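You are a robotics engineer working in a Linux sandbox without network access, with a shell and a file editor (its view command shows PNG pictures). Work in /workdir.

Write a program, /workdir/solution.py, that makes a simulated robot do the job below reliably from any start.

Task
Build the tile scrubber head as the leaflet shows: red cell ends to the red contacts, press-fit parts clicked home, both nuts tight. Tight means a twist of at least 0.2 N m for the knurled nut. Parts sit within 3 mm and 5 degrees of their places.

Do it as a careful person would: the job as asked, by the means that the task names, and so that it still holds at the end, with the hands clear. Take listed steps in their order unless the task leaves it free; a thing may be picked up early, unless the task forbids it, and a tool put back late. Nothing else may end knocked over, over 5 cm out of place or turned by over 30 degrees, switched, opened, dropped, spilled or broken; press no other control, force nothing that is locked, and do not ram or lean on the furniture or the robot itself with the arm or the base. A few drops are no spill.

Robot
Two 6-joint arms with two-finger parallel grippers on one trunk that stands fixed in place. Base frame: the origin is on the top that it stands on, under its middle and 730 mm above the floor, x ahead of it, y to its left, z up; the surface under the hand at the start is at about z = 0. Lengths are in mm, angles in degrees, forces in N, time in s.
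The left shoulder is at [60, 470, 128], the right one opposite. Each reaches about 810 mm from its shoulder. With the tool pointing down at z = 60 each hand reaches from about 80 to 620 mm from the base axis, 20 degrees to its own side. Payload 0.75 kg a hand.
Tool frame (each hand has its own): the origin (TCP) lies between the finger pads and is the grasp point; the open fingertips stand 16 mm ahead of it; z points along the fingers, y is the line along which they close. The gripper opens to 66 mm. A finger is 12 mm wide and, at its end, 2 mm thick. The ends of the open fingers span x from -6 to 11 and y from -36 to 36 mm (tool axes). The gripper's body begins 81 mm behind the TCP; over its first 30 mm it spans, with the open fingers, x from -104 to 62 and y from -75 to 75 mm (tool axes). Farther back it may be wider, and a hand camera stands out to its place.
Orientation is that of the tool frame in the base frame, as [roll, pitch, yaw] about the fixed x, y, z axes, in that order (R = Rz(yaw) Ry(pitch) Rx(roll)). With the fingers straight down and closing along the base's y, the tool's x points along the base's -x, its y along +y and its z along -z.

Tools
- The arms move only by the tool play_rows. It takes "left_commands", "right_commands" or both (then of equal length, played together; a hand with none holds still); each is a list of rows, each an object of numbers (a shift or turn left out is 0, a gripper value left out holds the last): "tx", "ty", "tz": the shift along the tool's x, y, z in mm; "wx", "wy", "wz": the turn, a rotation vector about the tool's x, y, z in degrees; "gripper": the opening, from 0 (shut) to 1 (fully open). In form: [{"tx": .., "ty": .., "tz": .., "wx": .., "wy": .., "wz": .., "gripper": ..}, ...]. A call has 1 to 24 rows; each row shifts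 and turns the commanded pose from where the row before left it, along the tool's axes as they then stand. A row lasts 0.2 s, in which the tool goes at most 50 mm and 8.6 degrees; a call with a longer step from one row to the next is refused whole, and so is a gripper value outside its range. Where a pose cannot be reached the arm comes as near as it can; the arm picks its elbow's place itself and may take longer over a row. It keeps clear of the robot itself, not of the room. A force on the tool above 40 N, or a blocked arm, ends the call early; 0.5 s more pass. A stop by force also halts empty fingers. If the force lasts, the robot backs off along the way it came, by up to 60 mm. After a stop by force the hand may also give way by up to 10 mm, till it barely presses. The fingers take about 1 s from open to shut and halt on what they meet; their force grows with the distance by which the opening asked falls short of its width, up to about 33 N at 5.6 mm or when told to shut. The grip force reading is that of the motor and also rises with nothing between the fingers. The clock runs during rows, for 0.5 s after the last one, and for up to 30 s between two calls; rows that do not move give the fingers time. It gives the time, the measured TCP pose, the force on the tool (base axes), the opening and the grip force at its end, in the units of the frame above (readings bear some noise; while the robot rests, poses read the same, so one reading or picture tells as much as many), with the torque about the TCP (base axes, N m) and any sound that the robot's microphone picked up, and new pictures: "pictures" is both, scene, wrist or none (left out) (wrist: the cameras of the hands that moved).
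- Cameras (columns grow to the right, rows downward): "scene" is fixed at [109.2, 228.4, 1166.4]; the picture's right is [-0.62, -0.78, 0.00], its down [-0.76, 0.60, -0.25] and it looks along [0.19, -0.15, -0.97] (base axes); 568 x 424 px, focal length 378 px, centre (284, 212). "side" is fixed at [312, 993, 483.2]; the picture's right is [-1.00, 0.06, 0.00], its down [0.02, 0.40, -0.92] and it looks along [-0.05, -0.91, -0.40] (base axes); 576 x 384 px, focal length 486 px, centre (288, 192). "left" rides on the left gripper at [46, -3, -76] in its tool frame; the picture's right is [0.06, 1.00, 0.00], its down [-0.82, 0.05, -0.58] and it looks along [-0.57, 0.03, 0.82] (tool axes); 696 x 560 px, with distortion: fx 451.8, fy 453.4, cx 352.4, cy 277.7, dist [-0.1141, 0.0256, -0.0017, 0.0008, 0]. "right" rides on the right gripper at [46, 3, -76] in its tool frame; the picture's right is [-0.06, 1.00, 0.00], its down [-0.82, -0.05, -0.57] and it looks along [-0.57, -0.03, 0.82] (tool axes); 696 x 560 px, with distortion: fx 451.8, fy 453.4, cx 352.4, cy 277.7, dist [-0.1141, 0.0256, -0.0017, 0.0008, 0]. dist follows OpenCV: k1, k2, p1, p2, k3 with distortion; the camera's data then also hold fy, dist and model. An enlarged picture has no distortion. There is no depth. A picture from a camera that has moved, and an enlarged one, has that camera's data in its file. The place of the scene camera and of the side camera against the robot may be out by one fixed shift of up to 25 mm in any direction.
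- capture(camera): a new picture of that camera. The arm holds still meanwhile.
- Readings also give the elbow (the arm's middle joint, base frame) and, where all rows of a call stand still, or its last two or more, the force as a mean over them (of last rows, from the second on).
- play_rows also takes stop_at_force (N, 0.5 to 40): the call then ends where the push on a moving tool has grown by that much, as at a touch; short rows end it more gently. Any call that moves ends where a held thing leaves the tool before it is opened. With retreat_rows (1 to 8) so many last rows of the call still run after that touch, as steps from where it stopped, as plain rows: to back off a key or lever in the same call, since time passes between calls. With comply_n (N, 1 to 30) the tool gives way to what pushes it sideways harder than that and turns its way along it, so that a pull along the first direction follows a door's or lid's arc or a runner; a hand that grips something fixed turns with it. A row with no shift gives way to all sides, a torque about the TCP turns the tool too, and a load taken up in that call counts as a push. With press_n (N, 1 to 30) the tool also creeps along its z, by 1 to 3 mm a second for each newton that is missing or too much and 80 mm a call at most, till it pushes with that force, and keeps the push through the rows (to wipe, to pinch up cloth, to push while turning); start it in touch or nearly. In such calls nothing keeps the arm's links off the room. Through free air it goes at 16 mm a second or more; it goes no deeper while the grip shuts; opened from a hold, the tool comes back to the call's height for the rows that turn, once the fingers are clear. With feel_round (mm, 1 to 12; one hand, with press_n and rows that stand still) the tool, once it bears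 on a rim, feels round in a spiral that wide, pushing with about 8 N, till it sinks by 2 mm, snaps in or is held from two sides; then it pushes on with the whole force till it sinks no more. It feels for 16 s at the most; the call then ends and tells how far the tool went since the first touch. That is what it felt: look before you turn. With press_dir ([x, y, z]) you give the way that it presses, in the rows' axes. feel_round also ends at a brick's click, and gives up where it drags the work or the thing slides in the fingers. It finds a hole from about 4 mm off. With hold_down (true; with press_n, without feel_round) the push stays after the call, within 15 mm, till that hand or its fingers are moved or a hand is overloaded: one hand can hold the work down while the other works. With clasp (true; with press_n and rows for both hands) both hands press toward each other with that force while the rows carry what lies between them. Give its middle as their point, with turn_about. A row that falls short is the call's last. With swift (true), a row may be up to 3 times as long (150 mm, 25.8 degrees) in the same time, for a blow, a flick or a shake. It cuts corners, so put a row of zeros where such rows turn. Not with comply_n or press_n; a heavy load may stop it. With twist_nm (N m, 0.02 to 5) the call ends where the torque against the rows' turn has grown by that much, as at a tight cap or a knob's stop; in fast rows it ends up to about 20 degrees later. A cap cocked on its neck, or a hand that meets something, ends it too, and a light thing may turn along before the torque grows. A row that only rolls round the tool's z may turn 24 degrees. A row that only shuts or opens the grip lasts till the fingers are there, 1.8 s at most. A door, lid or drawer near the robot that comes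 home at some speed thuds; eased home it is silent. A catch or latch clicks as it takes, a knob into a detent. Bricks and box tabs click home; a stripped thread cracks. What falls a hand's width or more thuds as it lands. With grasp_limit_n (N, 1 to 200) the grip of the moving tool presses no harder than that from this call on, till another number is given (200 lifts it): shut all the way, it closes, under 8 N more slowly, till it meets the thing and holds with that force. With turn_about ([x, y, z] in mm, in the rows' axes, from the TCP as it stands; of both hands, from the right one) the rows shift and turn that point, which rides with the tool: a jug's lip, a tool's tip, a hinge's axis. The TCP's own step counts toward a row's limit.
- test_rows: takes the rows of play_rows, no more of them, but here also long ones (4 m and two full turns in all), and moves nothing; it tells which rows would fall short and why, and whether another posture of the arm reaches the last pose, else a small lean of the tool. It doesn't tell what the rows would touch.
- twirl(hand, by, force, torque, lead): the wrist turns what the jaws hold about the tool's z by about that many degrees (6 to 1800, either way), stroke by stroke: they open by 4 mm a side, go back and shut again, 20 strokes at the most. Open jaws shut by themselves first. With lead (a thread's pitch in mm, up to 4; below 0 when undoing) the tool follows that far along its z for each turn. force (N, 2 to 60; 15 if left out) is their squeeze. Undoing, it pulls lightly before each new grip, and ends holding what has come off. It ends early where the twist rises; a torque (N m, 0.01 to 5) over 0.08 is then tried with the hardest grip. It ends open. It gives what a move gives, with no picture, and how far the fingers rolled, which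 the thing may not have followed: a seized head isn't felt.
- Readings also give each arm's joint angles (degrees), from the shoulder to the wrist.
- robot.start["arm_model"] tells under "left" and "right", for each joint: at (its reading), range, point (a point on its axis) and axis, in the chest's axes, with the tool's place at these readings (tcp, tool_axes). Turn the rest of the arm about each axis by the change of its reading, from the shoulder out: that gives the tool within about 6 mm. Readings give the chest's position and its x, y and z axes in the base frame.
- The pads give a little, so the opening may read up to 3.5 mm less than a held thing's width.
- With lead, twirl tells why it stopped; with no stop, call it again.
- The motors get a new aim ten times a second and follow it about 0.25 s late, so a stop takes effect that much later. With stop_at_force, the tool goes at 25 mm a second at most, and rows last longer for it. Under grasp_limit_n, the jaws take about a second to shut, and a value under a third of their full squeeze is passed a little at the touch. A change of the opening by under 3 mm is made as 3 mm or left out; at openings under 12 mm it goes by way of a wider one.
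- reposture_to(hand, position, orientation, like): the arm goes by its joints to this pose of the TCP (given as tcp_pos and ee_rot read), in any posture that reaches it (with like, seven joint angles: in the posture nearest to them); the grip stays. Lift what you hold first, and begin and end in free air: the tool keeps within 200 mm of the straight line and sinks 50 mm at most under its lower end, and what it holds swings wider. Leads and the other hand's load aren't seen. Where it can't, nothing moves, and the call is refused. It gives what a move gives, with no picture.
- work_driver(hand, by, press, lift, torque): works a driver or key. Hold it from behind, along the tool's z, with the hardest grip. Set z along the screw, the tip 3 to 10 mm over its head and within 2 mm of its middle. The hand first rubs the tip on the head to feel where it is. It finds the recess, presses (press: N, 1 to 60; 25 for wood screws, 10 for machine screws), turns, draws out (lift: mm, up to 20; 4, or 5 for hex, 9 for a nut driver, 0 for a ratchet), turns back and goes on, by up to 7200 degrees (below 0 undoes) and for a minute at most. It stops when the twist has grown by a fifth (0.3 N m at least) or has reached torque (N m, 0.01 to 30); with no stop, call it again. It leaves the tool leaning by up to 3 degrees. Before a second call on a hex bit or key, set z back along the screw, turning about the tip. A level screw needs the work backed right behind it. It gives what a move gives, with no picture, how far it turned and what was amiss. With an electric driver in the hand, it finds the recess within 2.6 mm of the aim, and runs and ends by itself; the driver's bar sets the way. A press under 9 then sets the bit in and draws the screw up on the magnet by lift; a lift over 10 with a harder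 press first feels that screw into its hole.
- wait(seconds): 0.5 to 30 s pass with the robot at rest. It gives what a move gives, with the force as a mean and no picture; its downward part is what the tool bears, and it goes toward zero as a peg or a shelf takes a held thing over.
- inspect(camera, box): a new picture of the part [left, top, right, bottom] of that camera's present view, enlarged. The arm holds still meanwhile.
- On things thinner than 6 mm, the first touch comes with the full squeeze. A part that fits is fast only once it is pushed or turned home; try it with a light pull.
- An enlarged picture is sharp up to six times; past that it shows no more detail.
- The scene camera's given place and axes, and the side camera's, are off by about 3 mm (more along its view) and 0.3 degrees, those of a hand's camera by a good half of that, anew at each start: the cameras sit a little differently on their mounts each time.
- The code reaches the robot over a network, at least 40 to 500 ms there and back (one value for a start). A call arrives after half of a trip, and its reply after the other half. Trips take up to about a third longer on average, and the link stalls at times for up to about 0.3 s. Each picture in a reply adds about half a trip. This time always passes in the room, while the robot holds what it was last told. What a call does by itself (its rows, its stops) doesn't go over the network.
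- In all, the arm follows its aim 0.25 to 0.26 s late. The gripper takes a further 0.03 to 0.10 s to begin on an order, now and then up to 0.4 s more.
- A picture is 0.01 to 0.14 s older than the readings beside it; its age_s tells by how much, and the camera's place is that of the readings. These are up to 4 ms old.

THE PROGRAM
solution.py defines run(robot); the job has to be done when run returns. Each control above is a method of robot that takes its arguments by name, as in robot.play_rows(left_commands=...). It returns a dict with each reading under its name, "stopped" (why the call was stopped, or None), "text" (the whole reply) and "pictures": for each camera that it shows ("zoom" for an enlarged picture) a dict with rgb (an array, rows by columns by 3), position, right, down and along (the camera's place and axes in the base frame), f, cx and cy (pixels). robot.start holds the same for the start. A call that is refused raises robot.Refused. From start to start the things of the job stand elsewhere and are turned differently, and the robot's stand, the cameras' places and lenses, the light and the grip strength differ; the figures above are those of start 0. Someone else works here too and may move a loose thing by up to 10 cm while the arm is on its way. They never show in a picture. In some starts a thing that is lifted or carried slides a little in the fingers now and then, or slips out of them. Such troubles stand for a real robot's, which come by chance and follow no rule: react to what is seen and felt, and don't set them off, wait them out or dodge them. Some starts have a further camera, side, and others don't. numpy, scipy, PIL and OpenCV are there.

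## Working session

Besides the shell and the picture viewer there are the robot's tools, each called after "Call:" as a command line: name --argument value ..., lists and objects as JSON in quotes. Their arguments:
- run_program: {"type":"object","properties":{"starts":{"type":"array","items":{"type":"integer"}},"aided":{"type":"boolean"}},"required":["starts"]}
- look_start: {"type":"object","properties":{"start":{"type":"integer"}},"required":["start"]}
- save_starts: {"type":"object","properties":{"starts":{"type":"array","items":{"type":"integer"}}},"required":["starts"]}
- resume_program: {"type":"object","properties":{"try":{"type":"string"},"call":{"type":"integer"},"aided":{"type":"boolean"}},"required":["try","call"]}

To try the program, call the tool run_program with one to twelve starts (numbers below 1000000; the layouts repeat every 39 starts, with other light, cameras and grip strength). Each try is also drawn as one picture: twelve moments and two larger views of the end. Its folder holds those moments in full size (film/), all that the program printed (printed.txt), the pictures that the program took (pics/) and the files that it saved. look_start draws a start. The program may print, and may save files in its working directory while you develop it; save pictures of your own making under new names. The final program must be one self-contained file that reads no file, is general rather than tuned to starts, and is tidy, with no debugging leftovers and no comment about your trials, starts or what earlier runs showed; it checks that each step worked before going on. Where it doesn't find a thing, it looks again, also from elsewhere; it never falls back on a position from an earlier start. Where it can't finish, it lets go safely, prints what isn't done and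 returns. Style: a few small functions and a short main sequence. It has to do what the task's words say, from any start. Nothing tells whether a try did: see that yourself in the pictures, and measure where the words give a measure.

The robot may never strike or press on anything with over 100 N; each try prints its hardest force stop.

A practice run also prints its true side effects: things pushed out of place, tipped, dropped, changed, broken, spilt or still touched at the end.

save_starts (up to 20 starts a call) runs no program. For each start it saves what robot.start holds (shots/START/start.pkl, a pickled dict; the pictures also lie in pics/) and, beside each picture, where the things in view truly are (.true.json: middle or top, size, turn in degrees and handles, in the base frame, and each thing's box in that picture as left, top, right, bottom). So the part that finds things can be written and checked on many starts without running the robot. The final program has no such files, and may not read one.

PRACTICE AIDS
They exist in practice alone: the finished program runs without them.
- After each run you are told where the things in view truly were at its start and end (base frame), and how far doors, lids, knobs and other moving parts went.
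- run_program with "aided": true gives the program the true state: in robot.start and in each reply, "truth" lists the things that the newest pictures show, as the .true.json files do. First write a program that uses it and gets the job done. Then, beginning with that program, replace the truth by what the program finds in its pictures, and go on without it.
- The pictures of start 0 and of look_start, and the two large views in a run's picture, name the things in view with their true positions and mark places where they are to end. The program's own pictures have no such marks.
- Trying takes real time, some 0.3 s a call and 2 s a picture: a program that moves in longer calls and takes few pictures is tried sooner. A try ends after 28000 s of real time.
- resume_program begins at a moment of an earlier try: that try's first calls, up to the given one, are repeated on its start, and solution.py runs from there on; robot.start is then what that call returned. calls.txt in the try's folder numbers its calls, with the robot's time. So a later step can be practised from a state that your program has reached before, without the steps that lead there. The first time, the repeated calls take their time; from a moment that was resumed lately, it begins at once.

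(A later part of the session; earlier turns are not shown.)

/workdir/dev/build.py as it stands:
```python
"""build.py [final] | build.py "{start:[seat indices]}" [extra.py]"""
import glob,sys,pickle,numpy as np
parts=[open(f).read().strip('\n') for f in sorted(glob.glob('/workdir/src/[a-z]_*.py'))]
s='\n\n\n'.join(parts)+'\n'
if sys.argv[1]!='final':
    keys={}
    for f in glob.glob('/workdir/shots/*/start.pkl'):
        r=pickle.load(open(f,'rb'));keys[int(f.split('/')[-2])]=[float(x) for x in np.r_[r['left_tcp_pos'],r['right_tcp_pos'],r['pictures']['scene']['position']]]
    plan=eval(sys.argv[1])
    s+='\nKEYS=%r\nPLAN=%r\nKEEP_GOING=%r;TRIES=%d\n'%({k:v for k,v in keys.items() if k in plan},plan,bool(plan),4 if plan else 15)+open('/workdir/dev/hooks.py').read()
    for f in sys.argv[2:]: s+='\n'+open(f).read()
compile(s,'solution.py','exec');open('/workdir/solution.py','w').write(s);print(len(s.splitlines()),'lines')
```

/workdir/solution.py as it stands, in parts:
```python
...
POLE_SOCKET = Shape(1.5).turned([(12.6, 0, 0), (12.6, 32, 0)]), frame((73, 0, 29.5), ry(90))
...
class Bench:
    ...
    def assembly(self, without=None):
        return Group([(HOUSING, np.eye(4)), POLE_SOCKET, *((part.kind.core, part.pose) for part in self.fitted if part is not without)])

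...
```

```bash
cd /workdir; cat src/h_bench.py src/z_main.py
```

```text
# ---------------------------------------------------------------- the bench: what is where

def blocks(*boxes):
    shape = Shape()
    for corners in boxes:
        shape.solid(corners)
    return shape


BOARD = blocks(box((-160, 168.5), (-449, 449), (TABLE, 0)), *(box((k * 74, k * 85), (-103, 103), (0, 10)) for k in (-1, 1)),
               *(box((-58, 58), (k * 121, k * 131), (0, 10)) for k in (-1, 1)),
               *(box((-134, -110), (k * 60 - 34, k * 60 + 34), (0, 4.1)) for k in (-1, 1)))
BOARD.line((-150, 449.5, 0), (160, 449.5, 0)).line((-150, -449.5, 0), (160, -449.5, 0))
LEAFLET = blocks(box((168, 360), (-222, 222), [TABLE]) + box((253, 360), (-222, 222), [133]) + box([360], (-222, 222), [320]))
CLOTH = box((185, 360), (335, 530), (TABLE, 8))
FENCES = blocks(CLOTH, box((285, 360), (-700, 700), (TABLE, 900)), box((-520, 360), (-700, -603), (TABLE, 900)))
SURROUNDS = blocks(CLOTH, box((215, 330), (-700, 700), (TABLE, 0)), box((-400, 330), (-700, -598), (TABLE, 0)),
                   box((-400, 330), (602, 700), (TABLE - 1, TABLE)))
BOARD_POINTS = np.array(box(range(-150, 160, 20), range(-440, 450, 20), [0.0]))
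BENCH_POINTS = np.array(box(range(-310, 211, 20), range(-600, 601, 20), [5.0]))
KIN = [[PLATE], [RING], [DISC], [LOCK], [DRIVE], [CELL], [IDLER], [MODULE], [MOTOR], [NUT, FUSE, PINION]]  # alike in colour
OUTLOOKS = np.array([(0, 0, 0), (-100, 520, 0), (80, 500, 0), (90, 260, 0), (-150, 260, 0), (-200, 0, 0), (120, -20, 0), (-150, -260, 0),
                     (90, -260, 0), (80, -480, 0), (-100, -500, 0)], float)
STILL = np.zeros((6, 6))
SEEN = 0.42  # the share of its edges from which on a part counts as seen


def variance(shift, angle):
    return np.linalg.inv(firmness(shift, angle))


class Part:
    def __init__(self, kind, pose):
        self.kind, self.pose = kind, pose

    @property
    def middle(self):
        return apply(self.pose, self.kind.middle)

    @property
    def in_housing(self):
        return (np.abs(self.middle[:2]) < (73, 120)).all()


def pieces(parts):
    return [(part.kind.rough, part.pose) for part in parts]


def realigned(view, pose, shift):
    """The pose, swung about the camera till it has moved by that many pixels."""
    eye, swing = view.pose[:3, 3], turn(np.degrees(view.pose[:3, :3] @ [-shift[1], shift[0], 0] / view.focal[0]))
    return frame(eye + swing @ (pose[:3, 3] - eye), swing @ pose[:3, :3])


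def enlarged(robot, scene, points, fineness=1.4):
    """One picture of the part of the scene around these points, pieced together from enlargements."""
    zoom = min(6.0, fineness / scene.scale_at(points.mean(axis=0)))
    pixels = np.clip(scene.pixels(points), 0, scene.size - 1)
    low, high, tile = np.floor(pixels.min(axis=0)), pixels.max(axis=0) + 1, np.floor(scene.size / zoom)
    canvas = np.zeros((*np.ceil((high - low) * zoom).astype(int)[::-1], 3), np.uint8)
    centre = (scene.centre + 0.5 - low) * zoom
    for cell in np.unique((pixels - low) // (tile - 2), axis=0):
        corner = np.minimum(low + cell * (tile - 2), scene.size - tile)
        piece = robot.inspect(camera="scene", box=[*map(int, corner), *map(int, corner + tile)])["pictures"]["zoom"]
        k = zoom * scene.focal[0] / piece["f"]
        shift = centre - k * np.array([piece["cx"], piece["cy"]]) + 0.5 * (k - 1)
        cv2.warpAffine(piece["rgb"], np.c_[k * np.eye(2), shift], canvas.shape[1::-1], canvas, borderMode=cv2.BORDER_TRANSPARENT)
    return dict(rgb=canvas, f=zoom * scene.focal[0], cx=centre[0], cy=centre[1])


def rough_housing(scene):
    """The housing's place in the base frame: where its teal rim covers the least red."""
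    places = np.array(box(range(220, 580, 5), range(-300, 300, 5), [-TABLE]))
    rim = np.array(box((-71, 71), range(-110, 111, 20), [RIM]) + box(range(-60, 61, 20), (-118, 118), [RIM]))
    return frame(places[sum(scene.tones_at(places + point)[:, 1] for point in rim).argmin()])


def leaflet_place(view):
    """Where the leaflet stands behind the board: the lightest stretch of its width."""
    places = np.arange(-450, 451, 5)
    lightness = view.tones_at(np.array([[(x, y, 0) for x in range(174, 200)] for y in places]))[..., 0].max(axis=1)
    return frame((0, places[42 + np.convolve(lightness, np.ones(85), "valid").argmax()], 0))


def red_ends(view):
    """For each cell holder, the side (along y) of its red contact."""
    contacts = np.array([[[(x + dx, y + end * 35.2, DECK + 16.6) for dx in range(-5, 6)] for end in (-1, 1)] for x, y in CRADLES])
    return 2 * view.tones_at(contacts)[..., 1].mean(axis=2).argmax(axis=1) - 1


def identify(view, kinds, wanted, floor, around, ignored, phantoms):
    """Those of the wanted parts (kinds alike in colour) that a view shows; a look that proved false before counts for less."""
    spots, on_table = [], lambda point: -310 < point[0] < 210 and abs(point[1]) < 600
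    for kind in filter(wanted.count, kinds):
        for fit in locate(view, kind, floor, on_table, around, ignored, len(wanted) + 3):
            middle = apply(fit.pose, kind.middle)
            fit.merit -= 0.3 * (fit.score < SEEN) + 0.4 * sum(part.kind is kind and norm(part.middle - middle) < 25 for part in phantoms)
            spot = next((spot for place, spot in spots if norm(place[:2] - middle[:2]) < 1.2 * min(kind.radius, 45)), None)
            if spot is None:
                spots.append((middle, {kind: fit}))
            else:
                spot.setdefault(kind, fit)
    merits = np.array([[spot[kind].merit if kind in spot else 0 for _, spot in spots] for kind in wanted])
    pairs = zip(*linear_sum_assignment(np.maximum(merits, 0.7), maximize=True))
    return [Part(wanted[row], spots[column][1][wanted[row]].pose) for row, column in pairs if merits[row, column] > 0.7]


def heading_to(arm, point):
    """The turn about the vertical that points from the arm's shoulder to a point."""
    return rz(math.degrees(math.atan2(*(point + arm.origin - shoulder(arm.hand))[1::-1])))


class Bench:
    """The arms, the housing with what is fitted to it, and the loose parts."""

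    def __init__(self, robot):
        self.seats, self.loose, self.phantoms, self.sounds, self.tones = [], [], [], [], {}
        self.robot, self.arms = robot, [Arm(robot, hand, self.sounds) for hand in SIDE]
        self.busy = self.origin = self.leaflet = self.scene = self.scene_pose = self.first_tones = None
        self.last_setback = np.zeros(3)

    @property
    def fitted(self):
        return [seat.part for seat in self.seats if seat.part]

    def assembly(self, without=None):
        return Group([(HOUSING, np.eye(4)), POLE_SOCKET, *((part.kind.core, part.pose) for part in self.fitted if part is not without)])

    def floor(self, parts=None):
        """What a loose part can lie on, or all that is fixed together with these parts."""
        parts = [part for part in self.loose if part.kind is PLATE] if parts is None else parts
        return Terrain([(BOARD, np.eye(4)), *self.assembly().pieces, *pieces(parts)])

    def grounds(self, without=None):
        """For each arm, all that it has to clear."""
        common = Terrain([(FENCES, np.eye(4)), self.leaflet], self.floor([part for part in self.loose if part is not without]))
        grounds = {}
        for arm in self.arms:
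            at = shoulder(arm.hand)[:2]
            robot = Shape().turned([(42, 0, 0), (42, 900, 0)]).turned([(100, 0, 0), (100, 22, 0), (70, 22, 0), (70, 175, 0)], at)
            robot.solid(box((-200, 100), (arm.side * 110, arm.side * 700), (0, 600)))
            grounds[arm] = Ground(Terrain([(robot, frame(-self.origin))], common))
        return grounds

    def use(self, arm):
        """Parks the other arm, or both. A stop upsets the aims of both arms, so after one both start afresh from there."""
        astray = any(each.astray for each in self.arms)
        if self.busy and (astray or self.busy is not arm):
            self.busy.travel(self.grounds()[self.busy].roomy, PARK, look=False)
        for each in self.arms * astray:
            each.reposture(PARK)
        self.busy = arm

    # -- the scene camera

    def scene_view(self, points):
        return View(enlarged(self.robot, self.scene, points), self.scene_pose, board=self.tones.get("scene"))

    def find_housing(self):
        """Sets the world's origin at the housing and lists its seats; gives a view of the whole bench."""
        picture = self.robot.capture(camera="scene")["pictures"]["scene"]
        self.scene_pose = inv(rough_housing(View(picture))) @ camera_pose(picture)
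        self.scene = View(picture, self.scene_pose)
        view = self.scene_view(BENCH_POINTS)
        starts = [frame(view.on_plane(view.pixels(np.zeros(3)) + shift, 0)[0]) for _, shift in best_shifts(view, HOUSING, np.eye(4), 60, 3, 3)]
        stiffness = firmness(25, (0.3, 0.3, 3))
        fit = max((refine(view, HOUSING, start, start, stiffness, (6, 4, 3, 2, 2, 2)) for start in starts), key=lambda fit: fit.score)
        if fit.score < 0.35:
            raise Setback("the housing is not to be seen")
        both = Group([(HOUSING, np.eye(4)), (BOARD, np.eye(4))])
        self.scene_pose = view.pose = inv(refine(view, both, fit.pose, fit.pose, stiffness, (12, 8, 6, 4, 3, 2, 2)).pose) @ view.pose
        self.origin = np.r_[(camera_pose(picture) @ inv(view.pose))[:2, 3], -TABLE]
        for arm in self.arms:
            arm.origin = self.origin
        self.first_tones, view.board = view.coarse(), self.tones.setdefault("scene", view.commonest_tone(BOARD_POINTS))
        self.leaflet, self.seats = (LEAFLET, leaflet_place(view)), leaflet_steps(red_ends(view))
        return view

    def survey(self):
        """Parks the arms and finds anew all loose parts, but for those known to lie in the housing."""
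        self.use(None)
        view, place = self.scene_view(BENCH_POINTS) if self.seats else self.find_housing(), np.eye(4)
        fit = refine(view, self.assembly(), place, place, firmness((2.5, 2.5, 0.1), (0.02, 0.02, 0.5)), (8, 6, 4, 3, 2, 2))
        if fit.score > 0.35:
            self.scene_pose = view.pose = inv(fit.pose) @ view.pose
        stand = Shape().turned([(125, 0, 0), (125, 70, 0)])
        stands = [(stand, frame(shoulder(hand) * (1, 1, 0) - self.origin)) for hand in SIDE]
        changed = cv2.resize(cv2.dilate(np.uint8(norm(view.coarse() - self.first_tones) > 0.25), np.ones((3, 3))), view.size) > 0
        self.loose = [part for part in self.loose if part.in_housing]
        self.spot_parts(view, KIN, 10 * UP, view.covered([*stands, (SURROUNDS, place), self.leaflet]) | view.covered([(HOUSING, place)]) & ~changed)

    def watch(self, arm):
        """Learns where the arm truly is from its load in the scene camera's picture, which tells little of heights."""
        kind, pose = arm.load.kind, arm.tool() @ arm.hold
        view = self.scene_view(apply(pose, 1.15 * kind.corners))
        view.screens = [(Shape().turned([(50, -400, 0), (50, 0, 0)]), arm.tool(), 0)]
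        stiffness = np.linalg.inv(arm.doubt(pose) + variance(0.3, 0.2)) + firmness((99, 99, 0.05), (0.05, 0.05, 99))
        starts = [pose, *(realigned(view, pose, shift) for _, shift in best_shifts(view, kind.shape, pose, 12, 2, 2))]
        fit = max((refine(view, kind.shape, start, pose, stiffness, (5, 3, 2, 2)) for start in starts), key=lambda fit: fit.evidence)
        if fit.score < 0.25:
            raise Setback("the scene camera does not show the part in the hand")
        arm.learn(Fit(pose, information=fit.information), fit.pose, STILL)

    def missing(self, kinds):
        have = collections.Counter(part.kind for part in self.loose + self.fitted)
        return list((collections.Counter(seat.kind for seat in self.seats if seat.kind in kinds) - have).elements())

    def spot_parts(self, view, groups, around, ignored):
        """Adds those missing parts of these groups that the view shows outside the ignored pixels."""
        for kinds in filter(self.missing, groups):
            floor, tray = self.floor(), PLATE.rough if "grey" in kinds[0].colours else BUSHES
            taken = view.covered((tray if part.kind is PLATE else part.kind.rough, part.pose) for part in self.loose + self.fitted)
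            for part in identify(view, kinds, self.missing(kinds), floor, around, ignored | taken, self.phantoms):
                flat = resting(part.kind, part.pose, floor)
                if flat is None:
                    part.pose = grounded(view, part.kind, part.pose[None], floor)[0]
                else:
                    flat, level = posed(part.kind, part.middle, flat[None, :3, :3]), apply(flat, part.kind.corners)[:, 2].min()
                    part.pose = grounded(view, part.kind, flat, level=level)[0]
                self.loose.append(part)

    # -- the hands' cameras

    def hand_view(self, arm):
        view = View(arm.picture(), arm.tool() @ arm.mount, arm.fingers(), self.tones.get(arm.hand))
        if arm.load:
            view.screens.append((arm.load.kind.rough, arm.tool() @ arm.hold, 2.5))
        return view

    def register(self, arm, view, without=None):
        """Learns where the arm truly is from the assembly in its picture; False if that is not to be seen."""
        assembly, place = self.assembly(without), np.eye(4)
        stiffness = np.linalg.inv(arm.doubt(place))
        fit = refine(view, assembly, place, place, stiffness, (10, 6, 4, 3, 2))
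        for reach, yaws in [(24, [0]), (72, [0])] + [(140, range(-12, 13, 3))] * (arm.hand not in self.tones):
            if fit.score < 0.55 or reach == 24:
                places = [(score, realigned(view, turned, shift)) for turned in (frame(rotation=rz(yaw)) for yaw in yaws)
                          for score, shift in best_shifts(view, assembly, turned, reach, 4, 3)]
                starts = [pose for _, pose in sorted(places, key=lambda place: -place[0])[:2 + len(yaws)]]
                fits = [refine(view, assembly, start, place, stiffness, reaches) for start in starts for reaches in ((16, 12, 8, 8, 5, 3, 2), (6, 4, 3, 2))]
                fit = max([fit, *fits], key=lambda fit: fit.evidence - 3 * gap(place, fit.pose) @ stiffness @ gap(place, fit.pose))
        if fit.score < 0.4 or fit.evidence < 15:
            return False
        before = arm.tool()
        arm.learn(fit, place, STILL)
        view.move(arm.tool() @ inv(before))
        return True

    def calibrate(self, arm):
        """Shows the housing to a hand's camera from several sides."""
        self.use(arm)
        ground, seen = self.grounds()[arm], 0
        for x, y, tilt, lean, spin in ((-50, 70, 15, 0, 0), (-10, 60, 15, 20, 70), (-50, 40, 15, -20, -70), (-70, 90, 10, 0, 20)):
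            point = np.array([x, -arm.side * y, 170])
            arm.travel(ground.roomy, arm.solve(frame(point, heading_to(arm, point) @ rx(lean) @ ry(180 - tilt) @ rz(spin))), OPEN)
            view = self.hand_view(arm)
            if self.register(arm, view):
                self.tones.setdefault(arm.hand, view.commonest_tone(BOARD_POINTS))
                seen += 1
            if seen == 3:
                return
        if not seen:
            raise Setback(f"the {arm.hand} hand does not see the housing")

    def overlook(self, point, distance):
        """Points a hand's camera at a place from that far above, or as near to it as a hand can get; gives the arm."""
        options = []
        for (arm, ground), share in itertools.product(self.grounds().items(), (1, 0.8, 0.5)):
            cameras = [frame(share * point, heading_to(arm, share * point) @ ry(180 - tilt) @ rz(90)) for tilt in range(-10, 50, 5)]
            tools = np.array(cameras) @ frame(-distance * UP) @ inv(arm.mount)
            costs = posture_costs(arm, tools) + 5 * tools[:, 2, :3] @ arm.mount[:3, 2] + 99 * (arm.margin(ground.roomy, tools, OPEN) < 20)
            options.append((costs.min() + (arm is not self.busy) + 60 * (1 - share), arm, ground, tools[costs.argmin()]))
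        cost, arm, ground, tool = min(options, key=lambda option: option[0])
        if cost > 70:
            raise Setback("no hand can look at the place")
        self.use(arm)
        arm.travel(ground.roomy, arm.solve(tool), OPEN)
        return arm

    def find(self, kind):
        """Sees to it that the loose parts of this kind are known, if need be by looking all over the bench."""
        kinds = next(kinds for kinds in KIN if kind in kinds)
        if self.busy and (kind is PLATE or self.missing([kind])):
            self.survey()
        for point in [self.last_setback, *OUTLOOKS]:
            if self.missing([kind]):
                view = self.hand_view(self.overlook(point, 280))
                self.loose = [part for part in self.loose if not (part.kind in kinds and view.shows(part.middle[None], 110)[0])]
                self.spot_parts(view, [kinds], apply(view.pose, 280 * UP), False)
        if not any(part.kind is kind for part in self.loose):
            raise Setback("the part is nowhere to be seen")

    def sight(self, arm, part, thorough):
        """Measures a loose part anew with a hand's camera; False if it is not there."""
        kind, view = part.kind, self.hand_view(arm)
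        others = [other for other in self.loose if other is not part]
        floor, like = self.floor([other for other in others if other.kind is PLATE]), view.likeness(kind.colours)
        if part.in_housing:
            self.register(arm, view)
            view.screens.append((self.assembly(), np.eye(4), -0.3))
        fits = [track(view, kind, like, part.pose[None], 12 if thorough else 6, firmness(3, 3))]
        seen = lambda fit: fit.score > SEEN - 0.09 * (fit.merit > 1.05) and fit.merit > 0.75 * thorough
        best = lambda: max(fits, key=lambda fit: fit.merit + seen(fit))
        if thorough:
            fits.append(recognise(view, kind, like, part.middle, floor))
        if thorough and best().score < 0.55:
            fits.append(recognise(view, kind, like, part.middle, floor, track))
        if thorough and (best().merit < 1 or not seen(best())):
            kindred = [other for other in others + self.fitted if any(kind in kinds and other.kind in kinds for kinds in KIN)]
            fits += locate(view, kind, floor, lambda point: norm(point - part.middle) < 130, part.middle, view.covered(pieces(kindred)))
        if not seen(best()):
            return False
        part.pose = best().pose
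        flat = None if part.in_housing else resting(kind, part.pose, floor)
        if flat is not None:
            spread = variance((10, 10, 0.4), (0.3, 0.3, 10))
            part.pose = arm.learn(refine(view, kind.shape, part.pose, flat, np.linalg.inv(arm.doubt(flat) + spread), (3, 2)), flat, spread)
        return True
# ---------------------------------------------------------------- the job

def fit_part(bench, seat):
    """Does one step of the leaflet."""
    inside = bench.missing([seat.kind]) or any(part.kind is seat.kind and part.in_housing for part in bench.loose)
    if not seat.tried:
        bench.sounds.clear()
    elif inside and not seat.part and not (bench.busy and bench.busy.load):
        confirm(bench, bench.overlook(seat.pose[:3, 3] + seat.depth * UP, 190), seat)
    if not seat.part:
        bring(bench, seat)
    if seat.clicks and not bench.arms[0].clicked:
        tamp(bench, seat)
    if seat.kind is NUT:
        screw_down(bench, seat)


def recover(bench, keep):
    """After a setback, lifts the busy hand clear. Unless it is to keep a part that it holds, it lets go and the bench is looked over anew."""
    for arm in bench.arms:
        arm.spread, arm.astray = arm.spread + np.diag(JOLT ** 2), True
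    arm = bench.busy
    if arm:
        bench.last_setback = arm.tool()[:3, 3] * (1, 1, 0)
        if arm.load:
            lift(bench, arm)
        else:
            arm.let_go(arm.width + 8, 45)
        bench.use(arm)
        if arm.load and keep:
            return
        if arm.load:
            put_back(bench, arm)
    bench.survey()


def withdraw(bench):
    """Parks both arms, with nothing in their hands."""
    if bench.busy and bench.busy.load:
        recover(bench, keep=False)
    bench.use(None)


def persist(bench, step, *details, tries=15):
    """Does a step, and after a setback tries it again; False if it never works."""
    for attempt in range(tries):
        try:
            if attempt:
                recover(bench, keep=attempt % 2)
            step(bench, *details)
            return True
        except (Setback, bench.robot.Refused, ValueError, IndexError, cv2.error) as trouble:
            print(f"Setback: {trouble}")
    return False


def run(robot):
    bench = Bench(robot)
    ready = persist(bench, Bench.survey) and all(persist(bench, Bench.calibrate, arm) for arm in bench.arms)
    undone = list(itertools.dropwhile(lambda seat: ready and persist(bench, fit_part, seat), bench.seats))
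    persist(bench, withdraw)
    if undone or not ready:
        print("Not done:", ", ".join(seat.kind.name for seat in undone) or "the whole job")
    else:
        print("All parts are fitted and both nuts are tight.")
```

```bash
cd /workdir; (timeout 300 python3 dev/mcl.py 0 6 2>&1 | cut -c1-220 | head -40); grep "Traceback\|^ end\|Error" tmp/fake_a.txt | head
```

```text
missing []
0 019_start39 19 18s 
     0 fuse [112. 172.   7.] l0(w20 c24)>T90/1 l52(w20 c15)>SEAT37
1 017_start1 19 12s 
     0 fuse [137.  17.   7.] l30(w20 c29)>T90/28 l52(w20 c15)>SEAT37 
     11 knurled nut [-213.  140.  -10.] l38(w26 c28)>T90/52 l60(w26 c11)>SEAT28
2 019_start41 19 18s 
     0 fuse [-74. 156.   7.] l15(w20 c25)>T90/15 l52(w20 c16)>SEAT39 
     11 knurled nut [-175.   43.   -4.] r1(w26 c18)>T90/1 r60(w26 c10)>SEAT29 
     12 knurled nut [-171. -320.   -4.] r9(w26 c19)>T90/0 r60(w26 c11)>SEAT31
3 017_start3 19 17s 
     0 fuse [135. -23.   7.] r25(w26 c35)>T90/25 l52(w20 c17)>SEAT38 
     12 knurled nut [-203. -236.  -10.] l45(w26 c31)>T90/42 l52(w26 c12)>SEAT37
4 019_start43 17 29s 
     6 idler gear [ 55. 480. -10.] l37(w35 c28)>T90/54 l60(w35 c12)>SEAT30 
     7 pinion [121. 466.  -7.] l60(w17 c16)>SEAT30 11:none 12:none
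5 017_start5 19 13s 
     0 fuse [143. -28.   7.] r22(w20 c29)>T90/23 l52(w20 c17)>SEAT37 
     2 motor [162. 344.  14.] l8(w28 c19)>T90/9 l60(w28 c12)>SEAT28
6 013_start6 19 14s 
     0 fuse [142.  -6.   7.] r25(w20 c33)>T90/22 r52(w20 c18)>T0/39 l0(w14 c0)>SEAT3 
     2 motor [ -6. 567.  -3.] l0(w28 c19)>T90/0 l60(w28 c12)>SEAT31
 end t=950 calls 387 cpu 29
 end t=958 calls 386 cpu 30
 end t=932 calls 376 cpu 32
 end t=902 calls 373 cpu 32
 end t=927 calls 378 cpu 38
```

```bash
cd /workdir; python3 dev/build.py "{}" && rm -rf tmp/src_020 && cp -r src tmp/src_020
python3 -c "import ast;ast.parse(open('solution.py').read());print('ok')"
```

```text
2275 lines
ok
```

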